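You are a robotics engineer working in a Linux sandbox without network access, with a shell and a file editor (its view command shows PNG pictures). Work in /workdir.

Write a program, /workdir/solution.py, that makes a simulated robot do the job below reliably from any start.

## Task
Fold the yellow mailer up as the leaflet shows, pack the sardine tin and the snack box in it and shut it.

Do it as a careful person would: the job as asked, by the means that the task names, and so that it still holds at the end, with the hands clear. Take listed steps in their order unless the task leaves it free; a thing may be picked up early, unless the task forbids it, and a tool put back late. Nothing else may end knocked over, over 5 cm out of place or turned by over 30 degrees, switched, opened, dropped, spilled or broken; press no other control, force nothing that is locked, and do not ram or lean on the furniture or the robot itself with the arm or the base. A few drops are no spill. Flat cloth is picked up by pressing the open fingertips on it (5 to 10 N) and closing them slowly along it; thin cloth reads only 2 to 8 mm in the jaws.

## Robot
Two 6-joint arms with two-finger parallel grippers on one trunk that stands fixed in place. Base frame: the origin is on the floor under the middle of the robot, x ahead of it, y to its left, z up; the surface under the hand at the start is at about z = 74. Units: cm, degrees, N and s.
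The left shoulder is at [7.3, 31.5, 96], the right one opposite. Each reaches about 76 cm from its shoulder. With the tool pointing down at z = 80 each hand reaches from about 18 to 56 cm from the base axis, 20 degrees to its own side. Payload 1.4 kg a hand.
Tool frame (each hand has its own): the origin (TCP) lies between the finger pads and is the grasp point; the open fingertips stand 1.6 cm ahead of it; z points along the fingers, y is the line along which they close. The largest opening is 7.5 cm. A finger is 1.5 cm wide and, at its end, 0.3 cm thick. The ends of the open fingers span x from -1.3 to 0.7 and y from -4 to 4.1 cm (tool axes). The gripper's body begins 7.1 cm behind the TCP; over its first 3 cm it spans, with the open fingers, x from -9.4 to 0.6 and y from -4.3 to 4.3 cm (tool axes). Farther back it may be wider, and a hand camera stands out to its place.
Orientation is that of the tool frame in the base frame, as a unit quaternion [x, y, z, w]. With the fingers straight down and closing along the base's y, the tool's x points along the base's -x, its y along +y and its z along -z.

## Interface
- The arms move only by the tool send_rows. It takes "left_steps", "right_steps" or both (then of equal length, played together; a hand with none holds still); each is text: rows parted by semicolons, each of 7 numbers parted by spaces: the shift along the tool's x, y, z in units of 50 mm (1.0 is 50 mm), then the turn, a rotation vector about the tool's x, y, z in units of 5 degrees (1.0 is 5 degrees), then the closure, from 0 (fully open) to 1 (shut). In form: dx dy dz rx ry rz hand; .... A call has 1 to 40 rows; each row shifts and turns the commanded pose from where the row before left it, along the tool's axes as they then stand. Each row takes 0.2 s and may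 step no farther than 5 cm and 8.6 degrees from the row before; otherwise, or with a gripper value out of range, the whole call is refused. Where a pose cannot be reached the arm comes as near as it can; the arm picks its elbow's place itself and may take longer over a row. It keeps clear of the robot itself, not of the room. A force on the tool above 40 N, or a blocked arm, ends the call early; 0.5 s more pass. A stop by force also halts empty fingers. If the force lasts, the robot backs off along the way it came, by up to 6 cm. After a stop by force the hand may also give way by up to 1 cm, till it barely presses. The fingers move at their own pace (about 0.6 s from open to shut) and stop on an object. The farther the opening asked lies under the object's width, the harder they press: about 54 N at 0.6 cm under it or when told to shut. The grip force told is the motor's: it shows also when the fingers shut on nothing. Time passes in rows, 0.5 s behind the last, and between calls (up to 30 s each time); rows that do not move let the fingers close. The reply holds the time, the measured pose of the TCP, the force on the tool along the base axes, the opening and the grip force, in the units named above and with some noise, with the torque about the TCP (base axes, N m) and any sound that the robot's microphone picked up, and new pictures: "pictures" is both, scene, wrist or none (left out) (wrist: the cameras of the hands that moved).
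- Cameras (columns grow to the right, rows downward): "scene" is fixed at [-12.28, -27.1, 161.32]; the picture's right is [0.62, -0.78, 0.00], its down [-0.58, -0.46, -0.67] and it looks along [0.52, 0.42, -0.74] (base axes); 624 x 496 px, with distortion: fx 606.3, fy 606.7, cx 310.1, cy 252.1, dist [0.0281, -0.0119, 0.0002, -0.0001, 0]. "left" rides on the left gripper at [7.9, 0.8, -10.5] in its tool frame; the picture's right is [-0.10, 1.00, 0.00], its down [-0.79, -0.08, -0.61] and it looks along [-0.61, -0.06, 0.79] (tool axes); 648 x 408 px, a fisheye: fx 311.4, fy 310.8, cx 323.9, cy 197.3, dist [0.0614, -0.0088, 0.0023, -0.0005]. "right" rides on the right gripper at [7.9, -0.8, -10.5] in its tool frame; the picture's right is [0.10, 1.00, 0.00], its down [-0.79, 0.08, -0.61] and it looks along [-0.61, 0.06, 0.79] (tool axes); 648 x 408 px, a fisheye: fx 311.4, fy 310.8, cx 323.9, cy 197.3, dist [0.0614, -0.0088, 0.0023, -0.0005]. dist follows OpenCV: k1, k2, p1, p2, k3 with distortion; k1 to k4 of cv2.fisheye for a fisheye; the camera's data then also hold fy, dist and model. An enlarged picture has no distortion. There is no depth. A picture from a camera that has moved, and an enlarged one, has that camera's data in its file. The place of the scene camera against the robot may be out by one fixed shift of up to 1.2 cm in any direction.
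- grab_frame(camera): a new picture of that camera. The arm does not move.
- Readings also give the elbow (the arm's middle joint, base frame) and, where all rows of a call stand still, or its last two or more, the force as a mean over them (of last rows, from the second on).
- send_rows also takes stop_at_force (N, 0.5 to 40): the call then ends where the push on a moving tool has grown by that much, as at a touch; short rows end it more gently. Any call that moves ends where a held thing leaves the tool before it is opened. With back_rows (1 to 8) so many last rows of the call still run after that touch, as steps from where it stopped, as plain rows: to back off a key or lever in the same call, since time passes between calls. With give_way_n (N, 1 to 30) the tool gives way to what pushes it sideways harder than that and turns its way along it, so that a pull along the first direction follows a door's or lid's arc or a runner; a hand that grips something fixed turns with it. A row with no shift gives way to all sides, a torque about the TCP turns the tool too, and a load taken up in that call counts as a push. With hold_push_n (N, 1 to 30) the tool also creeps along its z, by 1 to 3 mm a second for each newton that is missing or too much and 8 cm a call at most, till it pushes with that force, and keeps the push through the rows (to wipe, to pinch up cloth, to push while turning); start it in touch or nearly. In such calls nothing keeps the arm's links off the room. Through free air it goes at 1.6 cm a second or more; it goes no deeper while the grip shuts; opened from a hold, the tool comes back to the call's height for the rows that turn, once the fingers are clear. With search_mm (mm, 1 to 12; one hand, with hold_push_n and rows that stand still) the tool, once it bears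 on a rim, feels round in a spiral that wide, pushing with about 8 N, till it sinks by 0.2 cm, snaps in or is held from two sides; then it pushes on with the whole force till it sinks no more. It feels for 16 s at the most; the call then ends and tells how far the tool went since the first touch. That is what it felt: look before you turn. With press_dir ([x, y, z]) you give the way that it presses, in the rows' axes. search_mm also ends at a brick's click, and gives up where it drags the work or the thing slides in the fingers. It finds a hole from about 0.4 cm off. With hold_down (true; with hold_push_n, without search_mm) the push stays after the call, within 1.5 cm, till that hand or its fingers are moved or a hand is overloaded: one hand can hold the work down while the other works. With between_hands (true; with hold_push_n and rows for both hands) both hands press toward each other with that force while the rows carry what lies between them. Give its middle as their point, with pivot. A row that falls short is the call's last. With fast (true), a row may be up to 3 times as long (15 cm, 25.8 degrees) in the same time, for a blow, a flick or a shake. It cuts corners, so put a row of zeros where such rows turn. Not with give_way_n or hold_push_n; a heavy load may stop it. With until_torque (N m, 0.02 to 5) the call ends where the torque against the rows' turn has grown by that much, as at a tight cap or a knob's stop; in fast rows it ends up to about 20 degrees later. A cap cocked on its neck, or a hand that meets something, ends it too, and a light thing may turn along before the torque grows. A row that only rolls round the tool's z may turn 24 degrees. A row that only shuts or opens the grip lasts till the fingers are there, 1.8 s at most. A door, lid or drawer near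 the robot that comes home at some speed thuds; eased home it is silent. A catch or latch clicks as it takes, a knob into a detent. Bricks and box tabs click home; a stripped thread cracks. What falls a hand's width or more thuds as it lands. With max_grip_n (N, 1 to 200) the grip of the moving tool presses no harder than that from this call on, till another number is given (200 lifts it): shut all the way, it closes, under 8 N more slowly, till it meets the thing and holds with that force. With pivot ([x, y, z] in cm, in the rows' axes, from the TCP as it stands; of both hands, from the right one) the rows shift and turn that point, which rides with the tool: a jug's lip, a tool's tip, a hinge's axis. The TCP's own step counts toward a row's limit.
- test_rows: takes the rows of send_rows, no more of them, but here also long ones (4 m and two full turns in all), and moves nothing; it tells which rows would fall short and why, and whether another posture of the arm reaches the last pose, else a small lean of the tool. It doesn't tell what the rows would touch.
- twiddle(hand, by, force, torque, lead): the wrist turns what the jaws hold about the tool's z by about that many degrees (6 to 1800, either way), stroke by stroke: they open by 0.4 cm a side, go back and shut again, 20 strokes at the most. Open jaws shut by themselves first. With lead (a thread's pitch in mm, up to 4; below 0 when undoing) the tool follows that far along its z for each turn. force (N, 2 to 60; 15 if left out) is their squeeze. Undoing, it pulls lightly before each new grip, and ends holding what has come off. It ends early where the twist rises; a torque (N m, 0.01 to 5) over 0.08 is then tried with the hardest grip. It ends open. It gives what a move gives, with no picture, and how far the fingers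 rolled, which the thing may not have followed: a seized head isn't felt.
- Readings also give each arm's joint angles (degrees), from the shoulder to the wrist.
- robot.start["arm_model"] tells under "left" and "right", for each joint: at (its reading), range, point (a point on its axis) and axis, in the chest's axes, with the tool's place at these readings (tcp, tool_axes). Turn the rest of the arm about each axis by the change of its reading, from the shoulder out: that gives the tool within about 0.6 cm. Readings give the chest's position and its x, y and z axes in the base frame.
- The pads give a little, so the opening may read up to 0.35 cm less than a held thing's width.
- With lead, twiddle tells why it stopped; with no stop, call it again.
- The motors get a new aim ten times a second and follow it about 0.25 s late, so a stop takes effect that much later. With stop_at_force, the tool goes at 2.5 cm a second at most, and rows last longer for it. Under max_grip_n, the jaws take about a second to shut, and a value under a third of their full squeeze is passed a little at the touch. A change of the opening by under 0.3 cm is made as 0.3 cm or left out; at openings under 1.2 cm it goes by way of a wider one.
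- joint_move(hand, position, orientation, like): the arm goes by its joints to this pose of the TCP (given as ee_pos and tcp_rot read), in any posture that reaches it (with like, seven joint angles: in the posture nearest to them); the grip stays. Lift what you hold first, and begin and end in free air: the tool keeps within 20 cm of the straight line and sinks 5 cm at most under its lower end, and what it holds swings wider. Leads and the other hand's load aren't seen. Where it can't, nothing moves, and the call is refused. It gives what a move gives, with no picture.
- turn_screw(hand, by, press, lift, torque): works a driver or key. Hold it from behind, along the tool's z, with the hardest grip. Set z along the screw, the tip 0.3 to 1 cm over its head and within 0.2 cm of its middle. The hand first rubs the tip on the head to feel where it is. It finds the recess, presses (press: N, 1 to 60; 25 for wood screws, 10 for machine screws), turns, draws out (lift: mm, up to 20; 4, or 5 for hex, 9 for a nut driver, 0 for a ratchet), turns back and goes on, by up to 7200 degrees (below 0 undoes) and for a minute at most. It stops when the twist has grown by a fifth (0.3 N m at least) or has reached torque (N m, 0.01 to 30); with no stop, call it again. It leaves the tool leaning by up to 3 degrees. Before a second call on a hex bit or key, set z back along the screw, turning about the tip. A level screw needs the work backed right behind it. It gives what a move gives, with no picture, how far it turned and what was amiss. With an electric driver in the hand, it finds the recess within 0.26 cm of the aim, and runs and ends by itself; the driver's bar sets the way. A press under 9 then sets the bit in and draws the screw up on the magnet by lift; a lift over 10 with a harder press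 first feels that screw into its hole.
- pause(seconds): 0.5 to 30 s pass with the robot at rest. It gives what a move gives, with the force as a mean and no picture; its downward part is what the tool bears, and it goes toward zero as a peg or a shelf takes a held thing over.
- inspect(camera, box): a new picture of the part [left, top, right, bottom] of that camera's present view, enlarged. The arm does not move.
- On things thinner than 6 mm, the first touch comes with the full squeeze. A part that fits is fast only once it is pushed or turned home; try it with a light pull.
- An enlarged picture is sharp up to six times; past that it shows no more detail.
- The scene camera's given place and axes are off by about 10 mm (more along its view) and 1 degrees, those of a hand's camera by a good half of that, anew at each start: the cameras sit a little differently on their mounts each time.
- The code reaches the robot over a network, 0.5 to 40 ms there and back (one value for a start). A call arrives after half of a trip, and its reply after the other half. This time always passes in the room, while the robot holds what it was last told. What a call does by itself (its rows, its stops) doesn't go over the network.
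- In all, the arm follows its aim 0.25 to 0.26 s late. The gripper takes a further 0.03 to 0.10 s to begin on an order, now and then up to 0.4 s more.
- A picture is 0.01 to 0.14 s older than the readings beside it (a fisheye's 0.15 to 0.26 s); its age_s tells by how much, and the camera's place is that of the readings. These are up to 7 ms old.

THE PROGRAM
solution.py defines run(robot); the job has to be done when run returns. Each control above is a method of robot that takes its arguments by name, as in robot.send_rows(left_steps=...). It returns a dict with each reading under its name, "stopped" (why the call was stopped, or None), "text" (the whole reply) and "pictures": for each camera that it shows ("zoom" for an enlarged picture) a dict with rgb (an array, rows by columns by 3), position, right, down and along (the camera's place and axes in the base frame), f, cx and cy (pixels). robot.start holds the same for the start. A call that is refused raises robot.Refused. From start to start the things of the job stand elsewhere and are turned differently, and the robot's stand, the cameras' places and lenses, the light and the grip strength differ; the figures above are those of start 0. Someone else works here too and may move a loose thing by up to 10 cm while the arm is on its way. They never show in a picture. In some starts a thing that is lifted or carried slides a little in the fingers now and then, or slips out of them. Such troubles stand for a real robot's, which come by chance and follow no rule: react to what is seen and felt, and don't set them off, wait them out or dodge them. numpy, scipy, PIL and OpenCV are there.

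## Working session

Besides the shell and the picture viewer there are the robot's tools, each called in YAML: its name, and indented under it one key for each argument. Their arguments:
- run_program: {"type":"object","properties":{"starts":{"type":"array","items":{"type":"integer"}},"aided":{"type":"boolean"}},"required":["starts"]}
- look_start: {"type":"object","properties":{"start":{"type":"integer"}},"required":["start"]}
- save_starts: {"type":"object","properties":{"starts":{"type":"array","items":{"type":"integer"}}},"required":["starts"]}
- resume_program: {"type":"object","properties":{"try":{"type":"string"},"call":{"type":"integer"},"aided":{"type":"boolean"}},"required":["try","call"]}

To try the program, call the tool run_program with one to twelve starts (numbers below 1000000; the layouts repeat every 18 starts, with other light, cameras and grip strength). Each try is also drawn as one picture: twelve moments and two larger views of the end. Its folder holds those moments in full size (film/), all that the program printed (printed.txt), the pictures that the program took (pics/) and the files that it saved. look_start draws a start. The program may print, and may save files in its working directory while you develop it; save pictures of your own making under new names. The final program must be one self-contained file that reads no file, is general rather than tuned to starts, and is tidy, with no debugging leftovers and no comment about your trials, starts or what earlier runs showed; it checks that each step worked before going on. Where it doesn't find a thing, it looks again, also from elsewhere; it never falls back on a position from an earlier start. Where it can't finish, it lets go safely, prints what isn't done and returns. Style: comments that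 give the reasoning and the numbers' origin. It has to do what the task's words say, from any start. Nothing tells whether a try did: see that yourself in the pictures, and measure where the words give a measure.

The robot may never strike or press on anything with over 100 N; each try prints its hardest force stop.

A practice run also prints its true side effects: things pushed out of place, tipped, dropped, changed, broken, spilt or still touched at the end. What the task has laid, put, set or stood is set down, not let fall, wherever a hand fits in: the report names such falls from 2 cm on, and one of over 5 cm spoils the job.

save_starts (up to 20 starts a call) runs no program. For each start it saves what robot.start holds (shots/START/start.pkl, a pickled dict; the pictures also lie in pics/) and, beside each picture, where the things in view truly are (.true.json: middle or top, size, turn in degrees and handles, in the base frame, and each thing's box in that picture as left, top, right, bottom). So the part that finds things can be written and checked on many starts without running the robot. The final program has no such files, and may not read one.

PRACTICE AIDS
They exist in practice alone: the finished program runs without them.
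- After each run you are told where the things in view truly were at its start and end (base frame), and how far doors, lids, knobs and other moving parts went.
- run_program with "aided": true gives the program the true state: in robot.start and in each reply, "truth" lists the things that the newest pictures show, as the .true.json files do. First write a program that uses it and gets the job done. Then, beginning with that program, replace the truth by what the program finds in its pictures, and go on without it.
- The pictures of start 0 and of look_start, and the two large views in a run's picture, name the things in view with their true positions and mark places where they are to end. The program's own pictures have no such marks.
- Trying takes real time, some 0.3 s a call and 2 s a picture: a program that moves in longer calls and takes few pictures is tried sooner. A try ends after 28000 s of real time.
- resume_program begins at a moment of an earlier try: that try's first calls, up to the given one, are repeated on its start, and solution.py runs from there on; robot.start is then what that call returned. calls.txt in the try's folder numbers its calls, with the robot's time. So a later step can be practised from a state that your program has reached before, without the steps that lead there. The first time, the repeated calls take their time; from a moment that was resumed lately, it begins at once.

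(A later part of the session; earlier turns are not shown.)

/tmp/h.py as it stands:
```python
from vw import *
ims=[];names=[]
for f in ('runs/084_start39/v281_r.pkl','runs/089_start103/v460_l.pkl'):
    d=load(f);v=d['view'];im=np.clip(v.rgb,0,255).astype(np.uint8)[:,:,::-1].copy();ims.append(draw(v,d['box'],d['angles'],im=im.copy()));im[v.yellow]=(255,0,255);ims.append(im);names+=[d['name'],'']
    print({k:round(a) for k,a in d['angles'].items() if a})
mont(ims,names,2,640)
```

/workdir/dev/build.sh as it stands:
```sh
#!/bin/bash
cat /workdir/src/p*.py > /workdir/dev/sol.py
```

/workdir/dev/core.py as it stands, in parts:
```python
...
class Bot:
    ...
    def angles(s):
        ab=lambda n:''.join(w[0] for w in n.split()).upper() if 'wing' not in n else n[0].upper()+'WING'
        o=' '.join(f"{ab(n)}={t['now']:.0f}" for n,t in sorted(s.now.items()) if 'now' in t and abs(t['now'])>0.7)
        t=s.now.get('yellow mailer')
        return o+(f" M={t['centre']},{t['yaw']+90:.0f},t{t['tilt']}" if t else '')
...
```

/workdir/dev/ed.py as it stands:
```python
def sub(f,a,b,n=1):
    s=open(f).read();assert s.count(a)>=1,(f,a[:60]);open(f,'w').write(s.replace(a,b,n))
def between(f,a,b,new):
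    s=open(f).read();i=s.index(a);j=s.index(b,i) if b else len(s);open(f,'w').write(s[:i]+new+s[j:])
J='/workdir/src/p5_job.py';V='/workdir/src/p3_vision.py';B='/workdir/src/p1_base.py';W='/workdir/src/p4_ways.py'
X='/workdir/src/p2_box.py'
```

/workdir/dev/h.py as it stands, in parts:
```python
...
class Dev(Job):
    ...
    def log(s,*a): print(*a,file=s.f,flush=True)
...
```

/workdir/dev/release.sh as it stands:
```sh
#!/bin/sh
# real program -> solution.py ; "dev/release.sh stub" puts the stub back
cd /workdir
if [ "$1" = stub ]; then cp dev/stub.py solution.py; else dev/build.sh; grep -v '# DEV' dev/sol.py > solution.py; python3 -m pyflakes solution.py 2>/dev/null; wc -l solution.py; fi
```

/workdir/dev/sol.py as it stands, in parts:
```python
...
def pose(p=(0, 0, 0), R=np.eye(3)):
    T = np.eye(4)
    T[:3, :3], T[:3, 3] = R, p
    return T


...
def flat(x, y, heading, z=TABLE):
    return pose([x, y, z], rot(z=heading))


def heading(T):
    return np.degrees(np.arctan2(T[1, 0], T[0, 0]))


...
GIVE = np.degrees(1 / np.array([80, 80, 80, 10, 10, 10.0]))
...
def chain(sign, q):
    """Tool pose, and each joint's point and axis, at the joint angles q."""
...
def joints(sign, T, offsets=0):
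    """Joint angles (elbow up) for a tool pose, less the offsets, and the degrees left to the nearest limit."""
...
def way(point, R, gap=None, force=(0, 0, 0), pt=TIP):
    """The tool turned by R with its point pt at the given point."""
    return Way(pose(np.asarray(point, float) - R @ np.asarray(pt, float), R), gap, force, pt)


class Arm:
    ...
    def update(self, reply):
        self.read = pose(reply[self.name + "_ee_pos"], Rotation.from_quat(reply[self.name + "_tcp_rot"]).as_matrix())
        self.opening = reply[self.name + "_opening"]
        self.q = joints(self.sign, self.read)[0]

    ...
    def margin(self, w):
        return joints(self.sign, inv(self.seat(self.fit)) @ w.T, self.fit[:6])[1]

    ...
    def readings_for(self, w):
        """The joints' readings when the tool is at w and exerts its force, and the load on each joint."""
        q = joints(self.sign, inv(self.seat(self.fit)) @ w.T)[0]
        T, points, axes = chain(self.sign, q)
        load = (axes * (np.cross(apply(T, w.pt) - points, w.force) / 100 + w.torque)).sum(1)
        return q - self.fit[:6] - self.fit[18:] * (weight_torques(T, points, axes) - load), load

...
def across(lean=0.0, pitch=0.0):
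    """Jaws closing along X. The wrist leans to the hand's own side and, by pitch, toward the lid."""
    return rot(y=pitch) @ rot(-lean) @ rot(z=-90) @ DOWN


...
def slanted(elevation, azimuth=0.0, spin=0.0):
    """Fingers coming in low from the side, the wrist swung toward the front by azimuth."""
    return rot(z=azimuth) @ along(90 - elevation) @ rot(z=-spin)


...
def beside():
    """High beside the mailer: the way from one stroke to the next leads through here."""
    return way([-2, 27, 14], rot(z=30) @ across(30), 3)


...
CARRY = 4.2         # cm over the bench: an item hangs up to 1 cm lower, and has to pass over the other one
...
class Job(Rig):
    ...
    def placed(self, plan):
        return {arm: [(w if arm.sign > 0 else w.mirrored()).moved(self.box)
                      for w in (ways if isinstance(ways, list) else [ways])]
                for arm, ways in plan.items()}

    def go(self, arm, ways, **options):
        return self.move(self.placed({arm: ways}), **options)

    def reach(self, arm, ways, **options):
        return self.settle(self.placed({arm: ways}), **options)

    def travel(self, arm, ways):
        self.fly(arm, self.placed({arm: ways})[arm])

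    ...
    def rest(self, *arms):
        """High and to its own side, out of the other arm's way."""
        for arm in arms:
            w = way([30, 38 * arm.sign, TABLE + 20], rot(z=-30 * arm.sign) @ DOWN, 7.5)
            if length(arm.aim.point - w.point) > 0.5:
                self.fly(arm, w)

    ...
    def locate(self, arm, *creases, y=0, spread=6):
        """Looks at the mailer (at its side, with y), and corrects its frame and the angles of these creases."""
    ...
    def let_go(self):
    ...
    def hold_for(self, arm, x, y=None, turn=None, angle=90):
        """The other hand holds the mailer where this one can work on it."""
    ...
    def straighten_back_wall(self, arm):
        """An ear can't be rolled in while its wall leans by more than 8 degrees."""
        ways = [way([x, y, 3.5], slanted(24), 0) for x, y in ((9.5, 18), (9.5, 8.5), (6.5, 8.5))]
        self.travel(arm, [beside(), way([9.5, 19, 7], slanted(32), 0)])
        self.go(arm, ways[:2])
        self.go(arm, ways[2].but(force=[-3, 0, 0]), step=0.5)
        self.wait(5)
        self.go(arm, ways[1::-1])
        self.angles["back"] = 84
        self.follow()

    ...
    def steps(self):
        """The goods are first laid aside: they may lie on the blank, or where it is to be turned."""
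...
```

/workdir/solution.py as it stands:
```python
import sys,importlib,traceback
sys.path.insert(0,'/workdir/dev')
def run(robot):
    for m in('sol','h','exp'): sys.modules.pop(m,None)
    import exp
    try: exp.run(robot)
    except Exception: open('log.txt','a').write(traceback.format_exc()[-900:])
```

```bash
cd /workdir && cat > dev/dry.py <<'EOF'
"""kinematic dry run: least joint margin per source line, with the mailer off its planned place"""
import sys,pickle,collections,itertools; sys.path.insert(0,'/workdir/dev')
import sol
from sol import *
np.set_printoptions(suppress=True,precision=1,linewidth=200)
class Dry(Job):
    def __init__(s,state,d,room):
        vars(s).update(pickle.load(open(state,'rb')));s.d=d;s.room={**s.room,**room};s.worst={};s.clicks=1;s.reply={a.name+k:v for a in s.arms for k,v in(('_grasp_force',0),('_joint angles',[0]*7))}
        for a in s.arms:
            a.true=lambda a=a:a.aim.T
            a.correct=lambda g:0
            def rows_to(w,a=a):
                q,load=a.readings_for(w);goal=chain(a.sign,q+GIVE*load)[0];qq,m=joints(a.sign,goal);m=min(m,a.margin(w))
                f=sys._getframe(1)
                while f.f_code.co_name in('go','fly','travel','move','settle','jaws','reach','add_leg','<dictcomp>','push'): f=f.f_back
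                k=(s.step,f.f_code.co_name,f.f_lineno,a.name)
                if m<s.worst.get(k,(99,))[0]: s.worst[k]=(m,qq,s.box[:2,3].copy(),heading(s.box))
                a.aim=w;a.aim_q=q;a.command=a.read=goal;return np.eye(4)
            a.rows_to=rows_to
    def call(s,c,**k):
        s.clicks=1
        for a in s.arms:
            if a.aim.gap is not None: a.opening=a.aim.gap or s.shut_to
        return {'stopped':None,'text':''}
    shut_to=0.3
    def lock_side(s,arm):
        s.shut_to=0.85;super().lock_side(arm);s.shut_to=0.3
    def look(s,arm): pass
    def measure(s,v,loose):
        if s.fresh: s.box=pose([*s.d[:2],0])@s.box@flat(0,0,s.d[2],0);s.fresh=False
        for n in loose:
            if n=='lid' and s.angles[n]==0: pass
        return True
    def carry(s,*a,**k): super().carry(*a,**k);s.fresh=True
    def require(s,*a): pass
    def follow(s): pass
    def note_grip(s): s.offset=np.eye(4)
    def pack(s,item,level):
        if s.holder: s.carry(40,-3,0);s.let_go()
        s.rest(s.right);s.locate(s.left,'lid');s.rest(s.left)
        for lean in (0,15,24):
            s.go(s.left,[way(p,across(lean,-4)) for p in ((-3,30,CARRY),(-2.5,19,9),(-2,0,9),(0,0,9),(0,0,level+.3))])
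        s.travel(s.left,[way([-4,0,13],across(20,-4)),beside()])
if __name__=='__main__':
    W={};D=[float(x) for x in sys.argv[1:4]]
    for room in({'left':26,'right':-51},{'left':51,'right':-31}):
        for d in [(0,0,0)]+list(itertools.product((-D[0],D[0]),(-D[1],D[1]),(-D[2],D[2]))):
            j=Dry('/workdir/runs/120_start167/6.state',d,room);j.fresh=False
            for i,(name,f,*a) in enumerate(j.steps()):
                if i>=6:
                    j.step=i
                    try: f(*a)
                    except Trouble as e: print(d,name,e)
            for k,v in j.worst.items():
                e=W.setdefault(k,{'nom':99,'w':(99,)})
                if d==(0,0,0): e['nom']=min(e['nom'],v[0])
                if v[0]<e['w'][0]: e['w']=v
    for k,e in sorted(W.items()):
        if e['w'][0]<7: print(*k,f"nom {e['nom']:.0f} worst {e['w'][0]:.1f}",e['w'][1],e['w'][2],round(e['w'][3]))
EOF
time python3 dev/dry.py 1.5 1 4
```

```text
6 raise_back_wall 1299 right nom 14 worst -5.7 [-9.2 94.3 14.1 62.4 74.2 12. ] [42.5  1. ] -11
6 raise_back_wall 1300 right nom 15 worst -0.4 [-7.8 94.5 14.1 57.3 73.9 17. ] [42.5  1. ] -11
6 raise_back_wall 1303 left nom 11 worst 4.9 [-15.9  35.2 170.1 -75.5 -38.7  85.4] [39.5  9. ] -11
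6 raise_back_wall 1307 left nom 13 worst 6.0 [-15.8  31.3 169.  -68.5 -38.9  85.4] [39.5  9. ] -11
7 fold_ears 1328 right nom 23 worst -5.4 [-7.1 89.2 14.1 93.4 58.7 -6.6] [40.5  1. ] 6
7 fold_ears 1330 right nom 28 worst 2.8 [-5.7 85.5 25.8 83.2 59.1 -4.1] [40.5  1. ] 6
8 straighten_back_wall 1344 right nom 27 worst -3.1 [ -2.7  87.7  14.1  90.1  57.5 -11.3] [40.5  1. ] 6
8 straighten_back_wall 1345 right nom 22 worst -11.1 [ -2.9  94.2  14.1  88.9  65.1 -16. ] [40.5  1. ] 6
8 straighten_back_wall 1348 right nom 22 worst -11.1 [ -2.9  94.2  14.1  88.9  65.1 -16. ] [40.5  1. ] 6
9 fold_ears 1328 left nom 27 worst -3.0 [  5.5  89.1  14.1  91.  -57.9   9.6] [40.5 -1. ] -6
9 fold_ears 1330 left nom 28 worst 6.0 [  4.1  82.7  31.2  78.1 -58.4   7. ] [40.5 -1. ] -6
11 pack 42 left nom 21 worst 5.7 [-49.1  66.9  30.7  76.    3.3  37.3] [41.5 -4. ] 4
12 pack 42 left nom 21 worst 5.7 [-49.1  66.9  30.7  76.    3.3  37.3] [41.5 -4. ] 4
13 fold_wing 1431 right nom 12 worst 2.0 [  -8.2   43.    86.4   76.7   62.  -116. ] [39.  1.] 6
13 fold_wing 1433 right nom 14 worst -9.8 [  -1.6   76.7   25.2   97.8   71.1 -107.9] [42.  1.] 6
13 fold_wing 1434 right nom 13 worst -1.1 [  -0.1   71.7   34.7   89.1   71.7 -103.5] [42.  1.] 6
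13 fold_wing 1441 right nom 12 worst 2.0 [  -8.2   43.    86.4   76.7   62.  -116. ] [39.  1.] 6
14 fold_wing 1431 left nom 8 worst -1.2 [  6.7  42.4  87.2  74.1 -61.2 119.2] [39. -1.] -6
14 fold_wing 1433 left nom 11 worst -5.4 [  0.1  74.5  29.4  93.4 -70.4 111. ] [42. -1.] -6
14 fold_wing 1434 left nom 14 worst 2.6 [ -1.4  70.3  37.4  85.4 -70.9 106.6] [42. -1.] -6
14 fold_wing 1441 left nom 8 worst -1.2 [  6.7  42.4  87.2  74.1 -61.2 119.2] [39. -1.] -6
15 fold_tuck 1485 left nom 11 worst 4.4 [ -0.4  42.   66.3  83.6 -53.2 -72.8] [42.  -0.5] -10
real	0m16.435s
user	0m16.572s
sys	0m0.052s
```

```bash
cd /workdir && cat > /tmp/t3.py <<'EOF'
from ed import *
sub(J,'''((9.5, 18), (9.5, 8.5), (6.5, 8.5))]
''','''((9.5, 18), (9.5, 8.5), (6.5, 8.5))]
        # The first of these nearly stretches the arm out: 1 cm and 4 degrees of the mailer's creep use up its reach.
        if arm.margin(self.placed({arm: ways})[arm][0]) < 8:
            self.hold_for(arm, 39, turn=0)
            self.locate(arm, "back", y=7)
''')
EOF
PYTHONPATH=dev python3 /tmp/t3.py && dev/build.sh && cat > dev/exp.py <<'EOF'
from h import *
def run(robot):
    d=Dev(robot,load=(120,8))
    d.travel(d.right,beside())
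    d.carry(40.5,d.box[1,3],7)
    d.locate(d.right,"back",y=7)
    d.log('BOX',d.box[:2,3],heading(d.box),d.right.margin(d.placed({d.right:way([9.5,18,3.5],slanted(24),0)})[d.right][0]))
    d.run(8,8)
EOF
grep "SAVED 8" runs/120_start167/log.txt runs/120_start170/log.txt
```

```text
runs/120_start167/log.txt:SAVED 8 371
runs/120_start170/log.txt:SAVED 8 375
```

resume_program:
  try: "120_start167"
  call: 371
  aided: true

```text
start 167: the program ran to its end; ended at 650 s after 52 calls; force stops 0; side effects: mailer front is still touched; picture: runs/121_start167/film.png
truly, at the start (base frame, cm): yellow mailer middle [33.3, -17.0, 74.1], turned -127.0 degrees; sardine tin middle [49.4, 14.5, 75.0], turned 140.0 degrees; yellow mailer inside top [33.7, -17.2, 74.3], turned -127.0 degrees; snack box middle [70.7, -37.0, 75.0], turned 70.0 degrees; yellow mailer right outer wall middle [25.3, -27.8, 74.1], turned to 0.0 degrees (shut 90.0, open 0.0); yellow mailer right back ear middle [33.1, -32.7, 74.1], turned to 0.0 degrees (shut 90.0, open 0.0); yellow mailer right wall top middle [23.2, -30.6, 74.1], turned to 0.0 degrees (shut 90.0, open 0.0); yellow mailer back wall middle [40.8, -22.5, 74.1], turned to -0.0 degrees (shut 90.0, open 0.0); yellow mailer right front ear middle [18.4, -21.7, 74.1], turned to -0.0 degrees (shut 90.0, open 0.0); yellow mailer right inner wall middle [21.2, -33.4, 74.1], turned to 0.0 degrees (shut 90.0, open 0.0); tomato paste can middle [50.2, 42.0, 78.3], turned -83.0 degrees; saltine stack middle [50.2, 33.2, 78.3], turned -83.0 degrees; yellow mailer front wall middle [25.9, -11.4, 74.1], turned to 0.0 degrees (shut 90.0, open 0.0); yellow mailer right lid wing middle [41.3, -37.3, 74.1], turned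 to 0.0 degrees (shut 90.0, open 0.0); yellow mailer lid middle [48.1, -28.0, 74.1], turned to -0.0 degrees (shut 90.0, open 0.0); yellow mailer left outer wall middle [41.4, -6.1, 74.1], turned to 0.0 degrees (shut 90.0, open 0.0)
truly, at the end (base frame, cm): yellow mailer middle [40.6, 1.1, 74.2], turned -92.0 degrees; sardine tin middle [34.7, 47.0, 75.0], turned 179.0 degrees; yellow mailer inside top [41.0, 1.1, 74.4], turned -92.0 degrees; snack box middle [34.4, 57.7, 75.0], turned -1.0 degrees; yellow mailer front wall middle [34.4, 1.4, 77.4], turned to 89.4 degrees (shut 90.0, open 0.0); yellow mailer left front ear middle [34.8, 14.1, 77.1], turned to 0.0 degrees (shut 90.0, open 0.0); yellow mailer left outer wall middle [41.0, 14.6, 74.2], turned to 0.5 degrees (shut 90.0, open 0.0); yellow mailer back wall middle [46.8, 0.9, 77.4], turned to 87.9 degrees (shut 90.0, open 0.0); yellow mailer left wall top middle [41.2, 18.1, 74.2], turned to 1.0 degrees (shut 90.0, open 0.0); yellow mailer left back ear middle [47.3, 13.7, 77.1], turned to -1.0 degrees (shut 90.0, open 0.0); yellow mailer right front ear middle [36.8, -8.7, 77.4], turned to 89.5 degrees (shut 90.0, open 0.0); yellow mailer right inner wall middle [40.2, -8.5, 77.5], turned to 88.8 degrees (shut 90.0, open 0.0); yellow mailer lid middle [47.1, 1.0, 86.5], turned to 0.2 degrees (shut 90.0, open 0.0); yellow mailer right wall top middle [40.2, -8.8, 80.6], turned to 90.6 degrees (shut 90.0, open 0.0); yellow mailer right outer wall middle [40.2, -9.2, 77.5], turned to 89.6 degrees (shut 90.0, open 0.0); yellow mailer left lid wing middle [47.5, 12.5, 86.5], turned to 0.3 degrees (shut 90.0, open 0.0)
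truly, parts that move: yellow mailer right outer wall turns from 90 (shut) to 0 (open) degrees: 0 at the start, 0 to 90.4 on the way, 89.6 at the end; yellow mailer right back ear turns from 90 (shut) to 0 (open) degrees: 0 at the start, -11.1 to 156.9 on the way, 89.5 at the end; yellow mailer right wall top turns from 90 (shut) to 0 (open) degrees: 0 at the start, 0 to 90.6 on the way, 90.6 at the end; yellow mailer back wall turns from 90 (shut) to 0 (open) degrees: -0 at the start, -0 to 141.3 on the way, 87.9 at the end; yellow mailer right front ear turns from 90 (shut) to 0 (open) degrees: -0 at the start, -0 to 158 on the way, 89.5 at the end; yellow mailer right inner wall turns from 90 (shut) to 0 (open) degrees: 0 at the start, 0 to 111.4 on the way, 88.8 at the end; yellow mailer front wall turns from 90 (shut) to 0 (open) degrees: 0 at the start, 0 to 113.4 on the way, 89.4 at the end; yellow mailer right lid wing turns from 90 (shut) to 0 (open) degrees: 0 at the start, 0 to 3.8 on the way, 3.7 at the end
```

```bash
cd /workdir && cut -c1-170 runs/121_start167/log.txt | head -24; grep -c TROUBLE runs/121_start167/log.txt; tail -4 runs/121_start167/log.txt | cut -c1-170; cat > dev/exp.py <<'EOF'
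from h import *
def run(robot):
    Dev(robot).run()
EOF
dev/release.sh; cp solution.py bak/release122.py; cp -r src bak/src122; diff bak/release119.py solution.py
```

```text
#372 run:4 t591 R(-2.2,-27.1,14.0) o3.0 | BW76 FW90 rBE87 dM(0.2,0.1,-0)
#373 carry:1212 t592 L(-6.0,4.3,2.8) o0.22 | BW76 FW90 rBE87 dM(0.2,0.1,-0)
#374 carry:1214 t592 L(-6.2,4.1,2.8) o0.22 | BW76 FW90 rBE87 dM(0.0,-0.0,-0)
#375 carry:1215 t593 L(-6.1,4.1,2.7)F(-1,1,5) o0.22 | BW76 FW90 rBE87 dM(0.1,-0.1,-0)
#376 locate:1111 t594 R(-7.0,-14.8,20.4) o7.48 | BW76 FW90 rBE87 rW4 dM(0.3,-0.0,-1)
  MEASURE err(-0.09,-0.17,0.6) prior(-0.3,0.0,1) back 76>76.4/76.5 175 0.85 
BOX [40.65  1.95] 7.144346238673695 -18.01930659792845
SAVED 8 378
#379 carry:1212 t596 L(-6.2,4.3,2.7) o0.22 | BW76 FW90 rBE87 rW4 dM(0.1,0.2,-1)
#380 carry:1214 t598 L(-5.5,4.3,2.8)e(0.8,-0.1,-0.1) o0.22 | BW76 FW89 rBE87 rW4 dM(0.7,0.2,-0)
#381 carry:1215 t599 L(-5.6,4.3,2.7)e(0.7,-0.1,0.1) o0.22 | BW76 FW89 rBE87 rW4 dM(0.7,0.2,-0)
#382 carry:1215 t599 L(-5.6,4.2,2.7)e(0.6,-0.1,0.2) o0.22 | BW76 FW89 rBE87 rW4 dM(0.7,0.1,-0)
#383 carry:1215 t600 L(-5.7,4.2,2.7)e(0.6,-0.2,0.2) o0.22 | BW76 FW89 rBE87 rW4 dM(0.6,0.1,-0)
#384 locate:1111 t601 R(-5.2,-15.6,20.3) o7.48 | BW76 FW89 rBE87 rW4 dM(-0.0,0.3,-0)
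  MEASURE err(-0.32,-0.09,0.5) prior(0.0,-0.3,0) back 76>76.3/76.5 134 0.79 
#387 straighten_back_wall:1348 t605 R(9.5,-19.0,7.1) o0.0 | BW76 FW89 rBE87 rW4 dM(0.3,0.1,-0)
#388 straighten_back_wall:1349 t607 R(9.1,-8.4,3.3)e(-0.4,0.1,-0.2) o0.0 | BW76 FW89 rBE87 rW4 dM(0.2,0.1,-0)
#389 straighten_back_wall:1350 t609 R(6.0,-8.5,3.4)e(-0.5,-0.0,-0.1) o0.0 | BW92 FW90 rBE87 rW4 dM(-0.3,-0.1,-2)
#391 straighten_back_wall:1352 t616 R(9.4,-18.0,3.7) o0.0 | BW82 FW90 rBE87 rW4 dM(-0.3,-0.1,-1)
#392 draw_side_over:1391 t617 R(1.0,-27.1,6.0)F(4,-3,-3) o0.0 | BW82 FW90 dM(0.3,0.1,-1)
#393 draw_side_over:1394 t618 L(-5.8,4.7,4.0)e(0.1,0.2,-0.4) o0.22 | BW82 FW87 lO2 dM(0.2,0.1,-1)t5
#394 draw_side_over:1395 t620 R(0.8,-25.9,1.3) o0.0 | BW82 FW86 lO2 dM(0.3,0.1,-1)t5
#395 draw_side_over:1395 t620 R(0.7,-25.9,1.0) o0.0 | BW82 FW86 lO2 dM(0.3,0.1,-1)t5
#396 draw_side_over:1395 t621 R(1.0,-26.0,1.2) o0.0 | BW82 FW86 lO2 dM(0.3,0.1,-1)t5
0
#422 roll_side:1380 t648 L(-5.5,4.0,2.7)e(0.4,-0.1,0.2) o0.22 | BW88 FW89 rW4 dM(0.7,-0.3,-1)
#423 roll_side:1382 t650 R(-2.3,-27.0,14.0) o3.05 | BW88 FW89 dM(0.2,-0.2,-1)t1
SAVED 9 423
DONE
1821 solution.py
1341a1342,1345
>         # The first of these nearly stretches the arm out: 1 cm and 4 degrees of the mailer's creep use up its reach.
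>         if arm.margin(self.placed({arm: ways})[arm][0]) < 8:
>             self.hold_for(arm, 39, turn=0)
>             self.locate(arm, "back", y=7)
```

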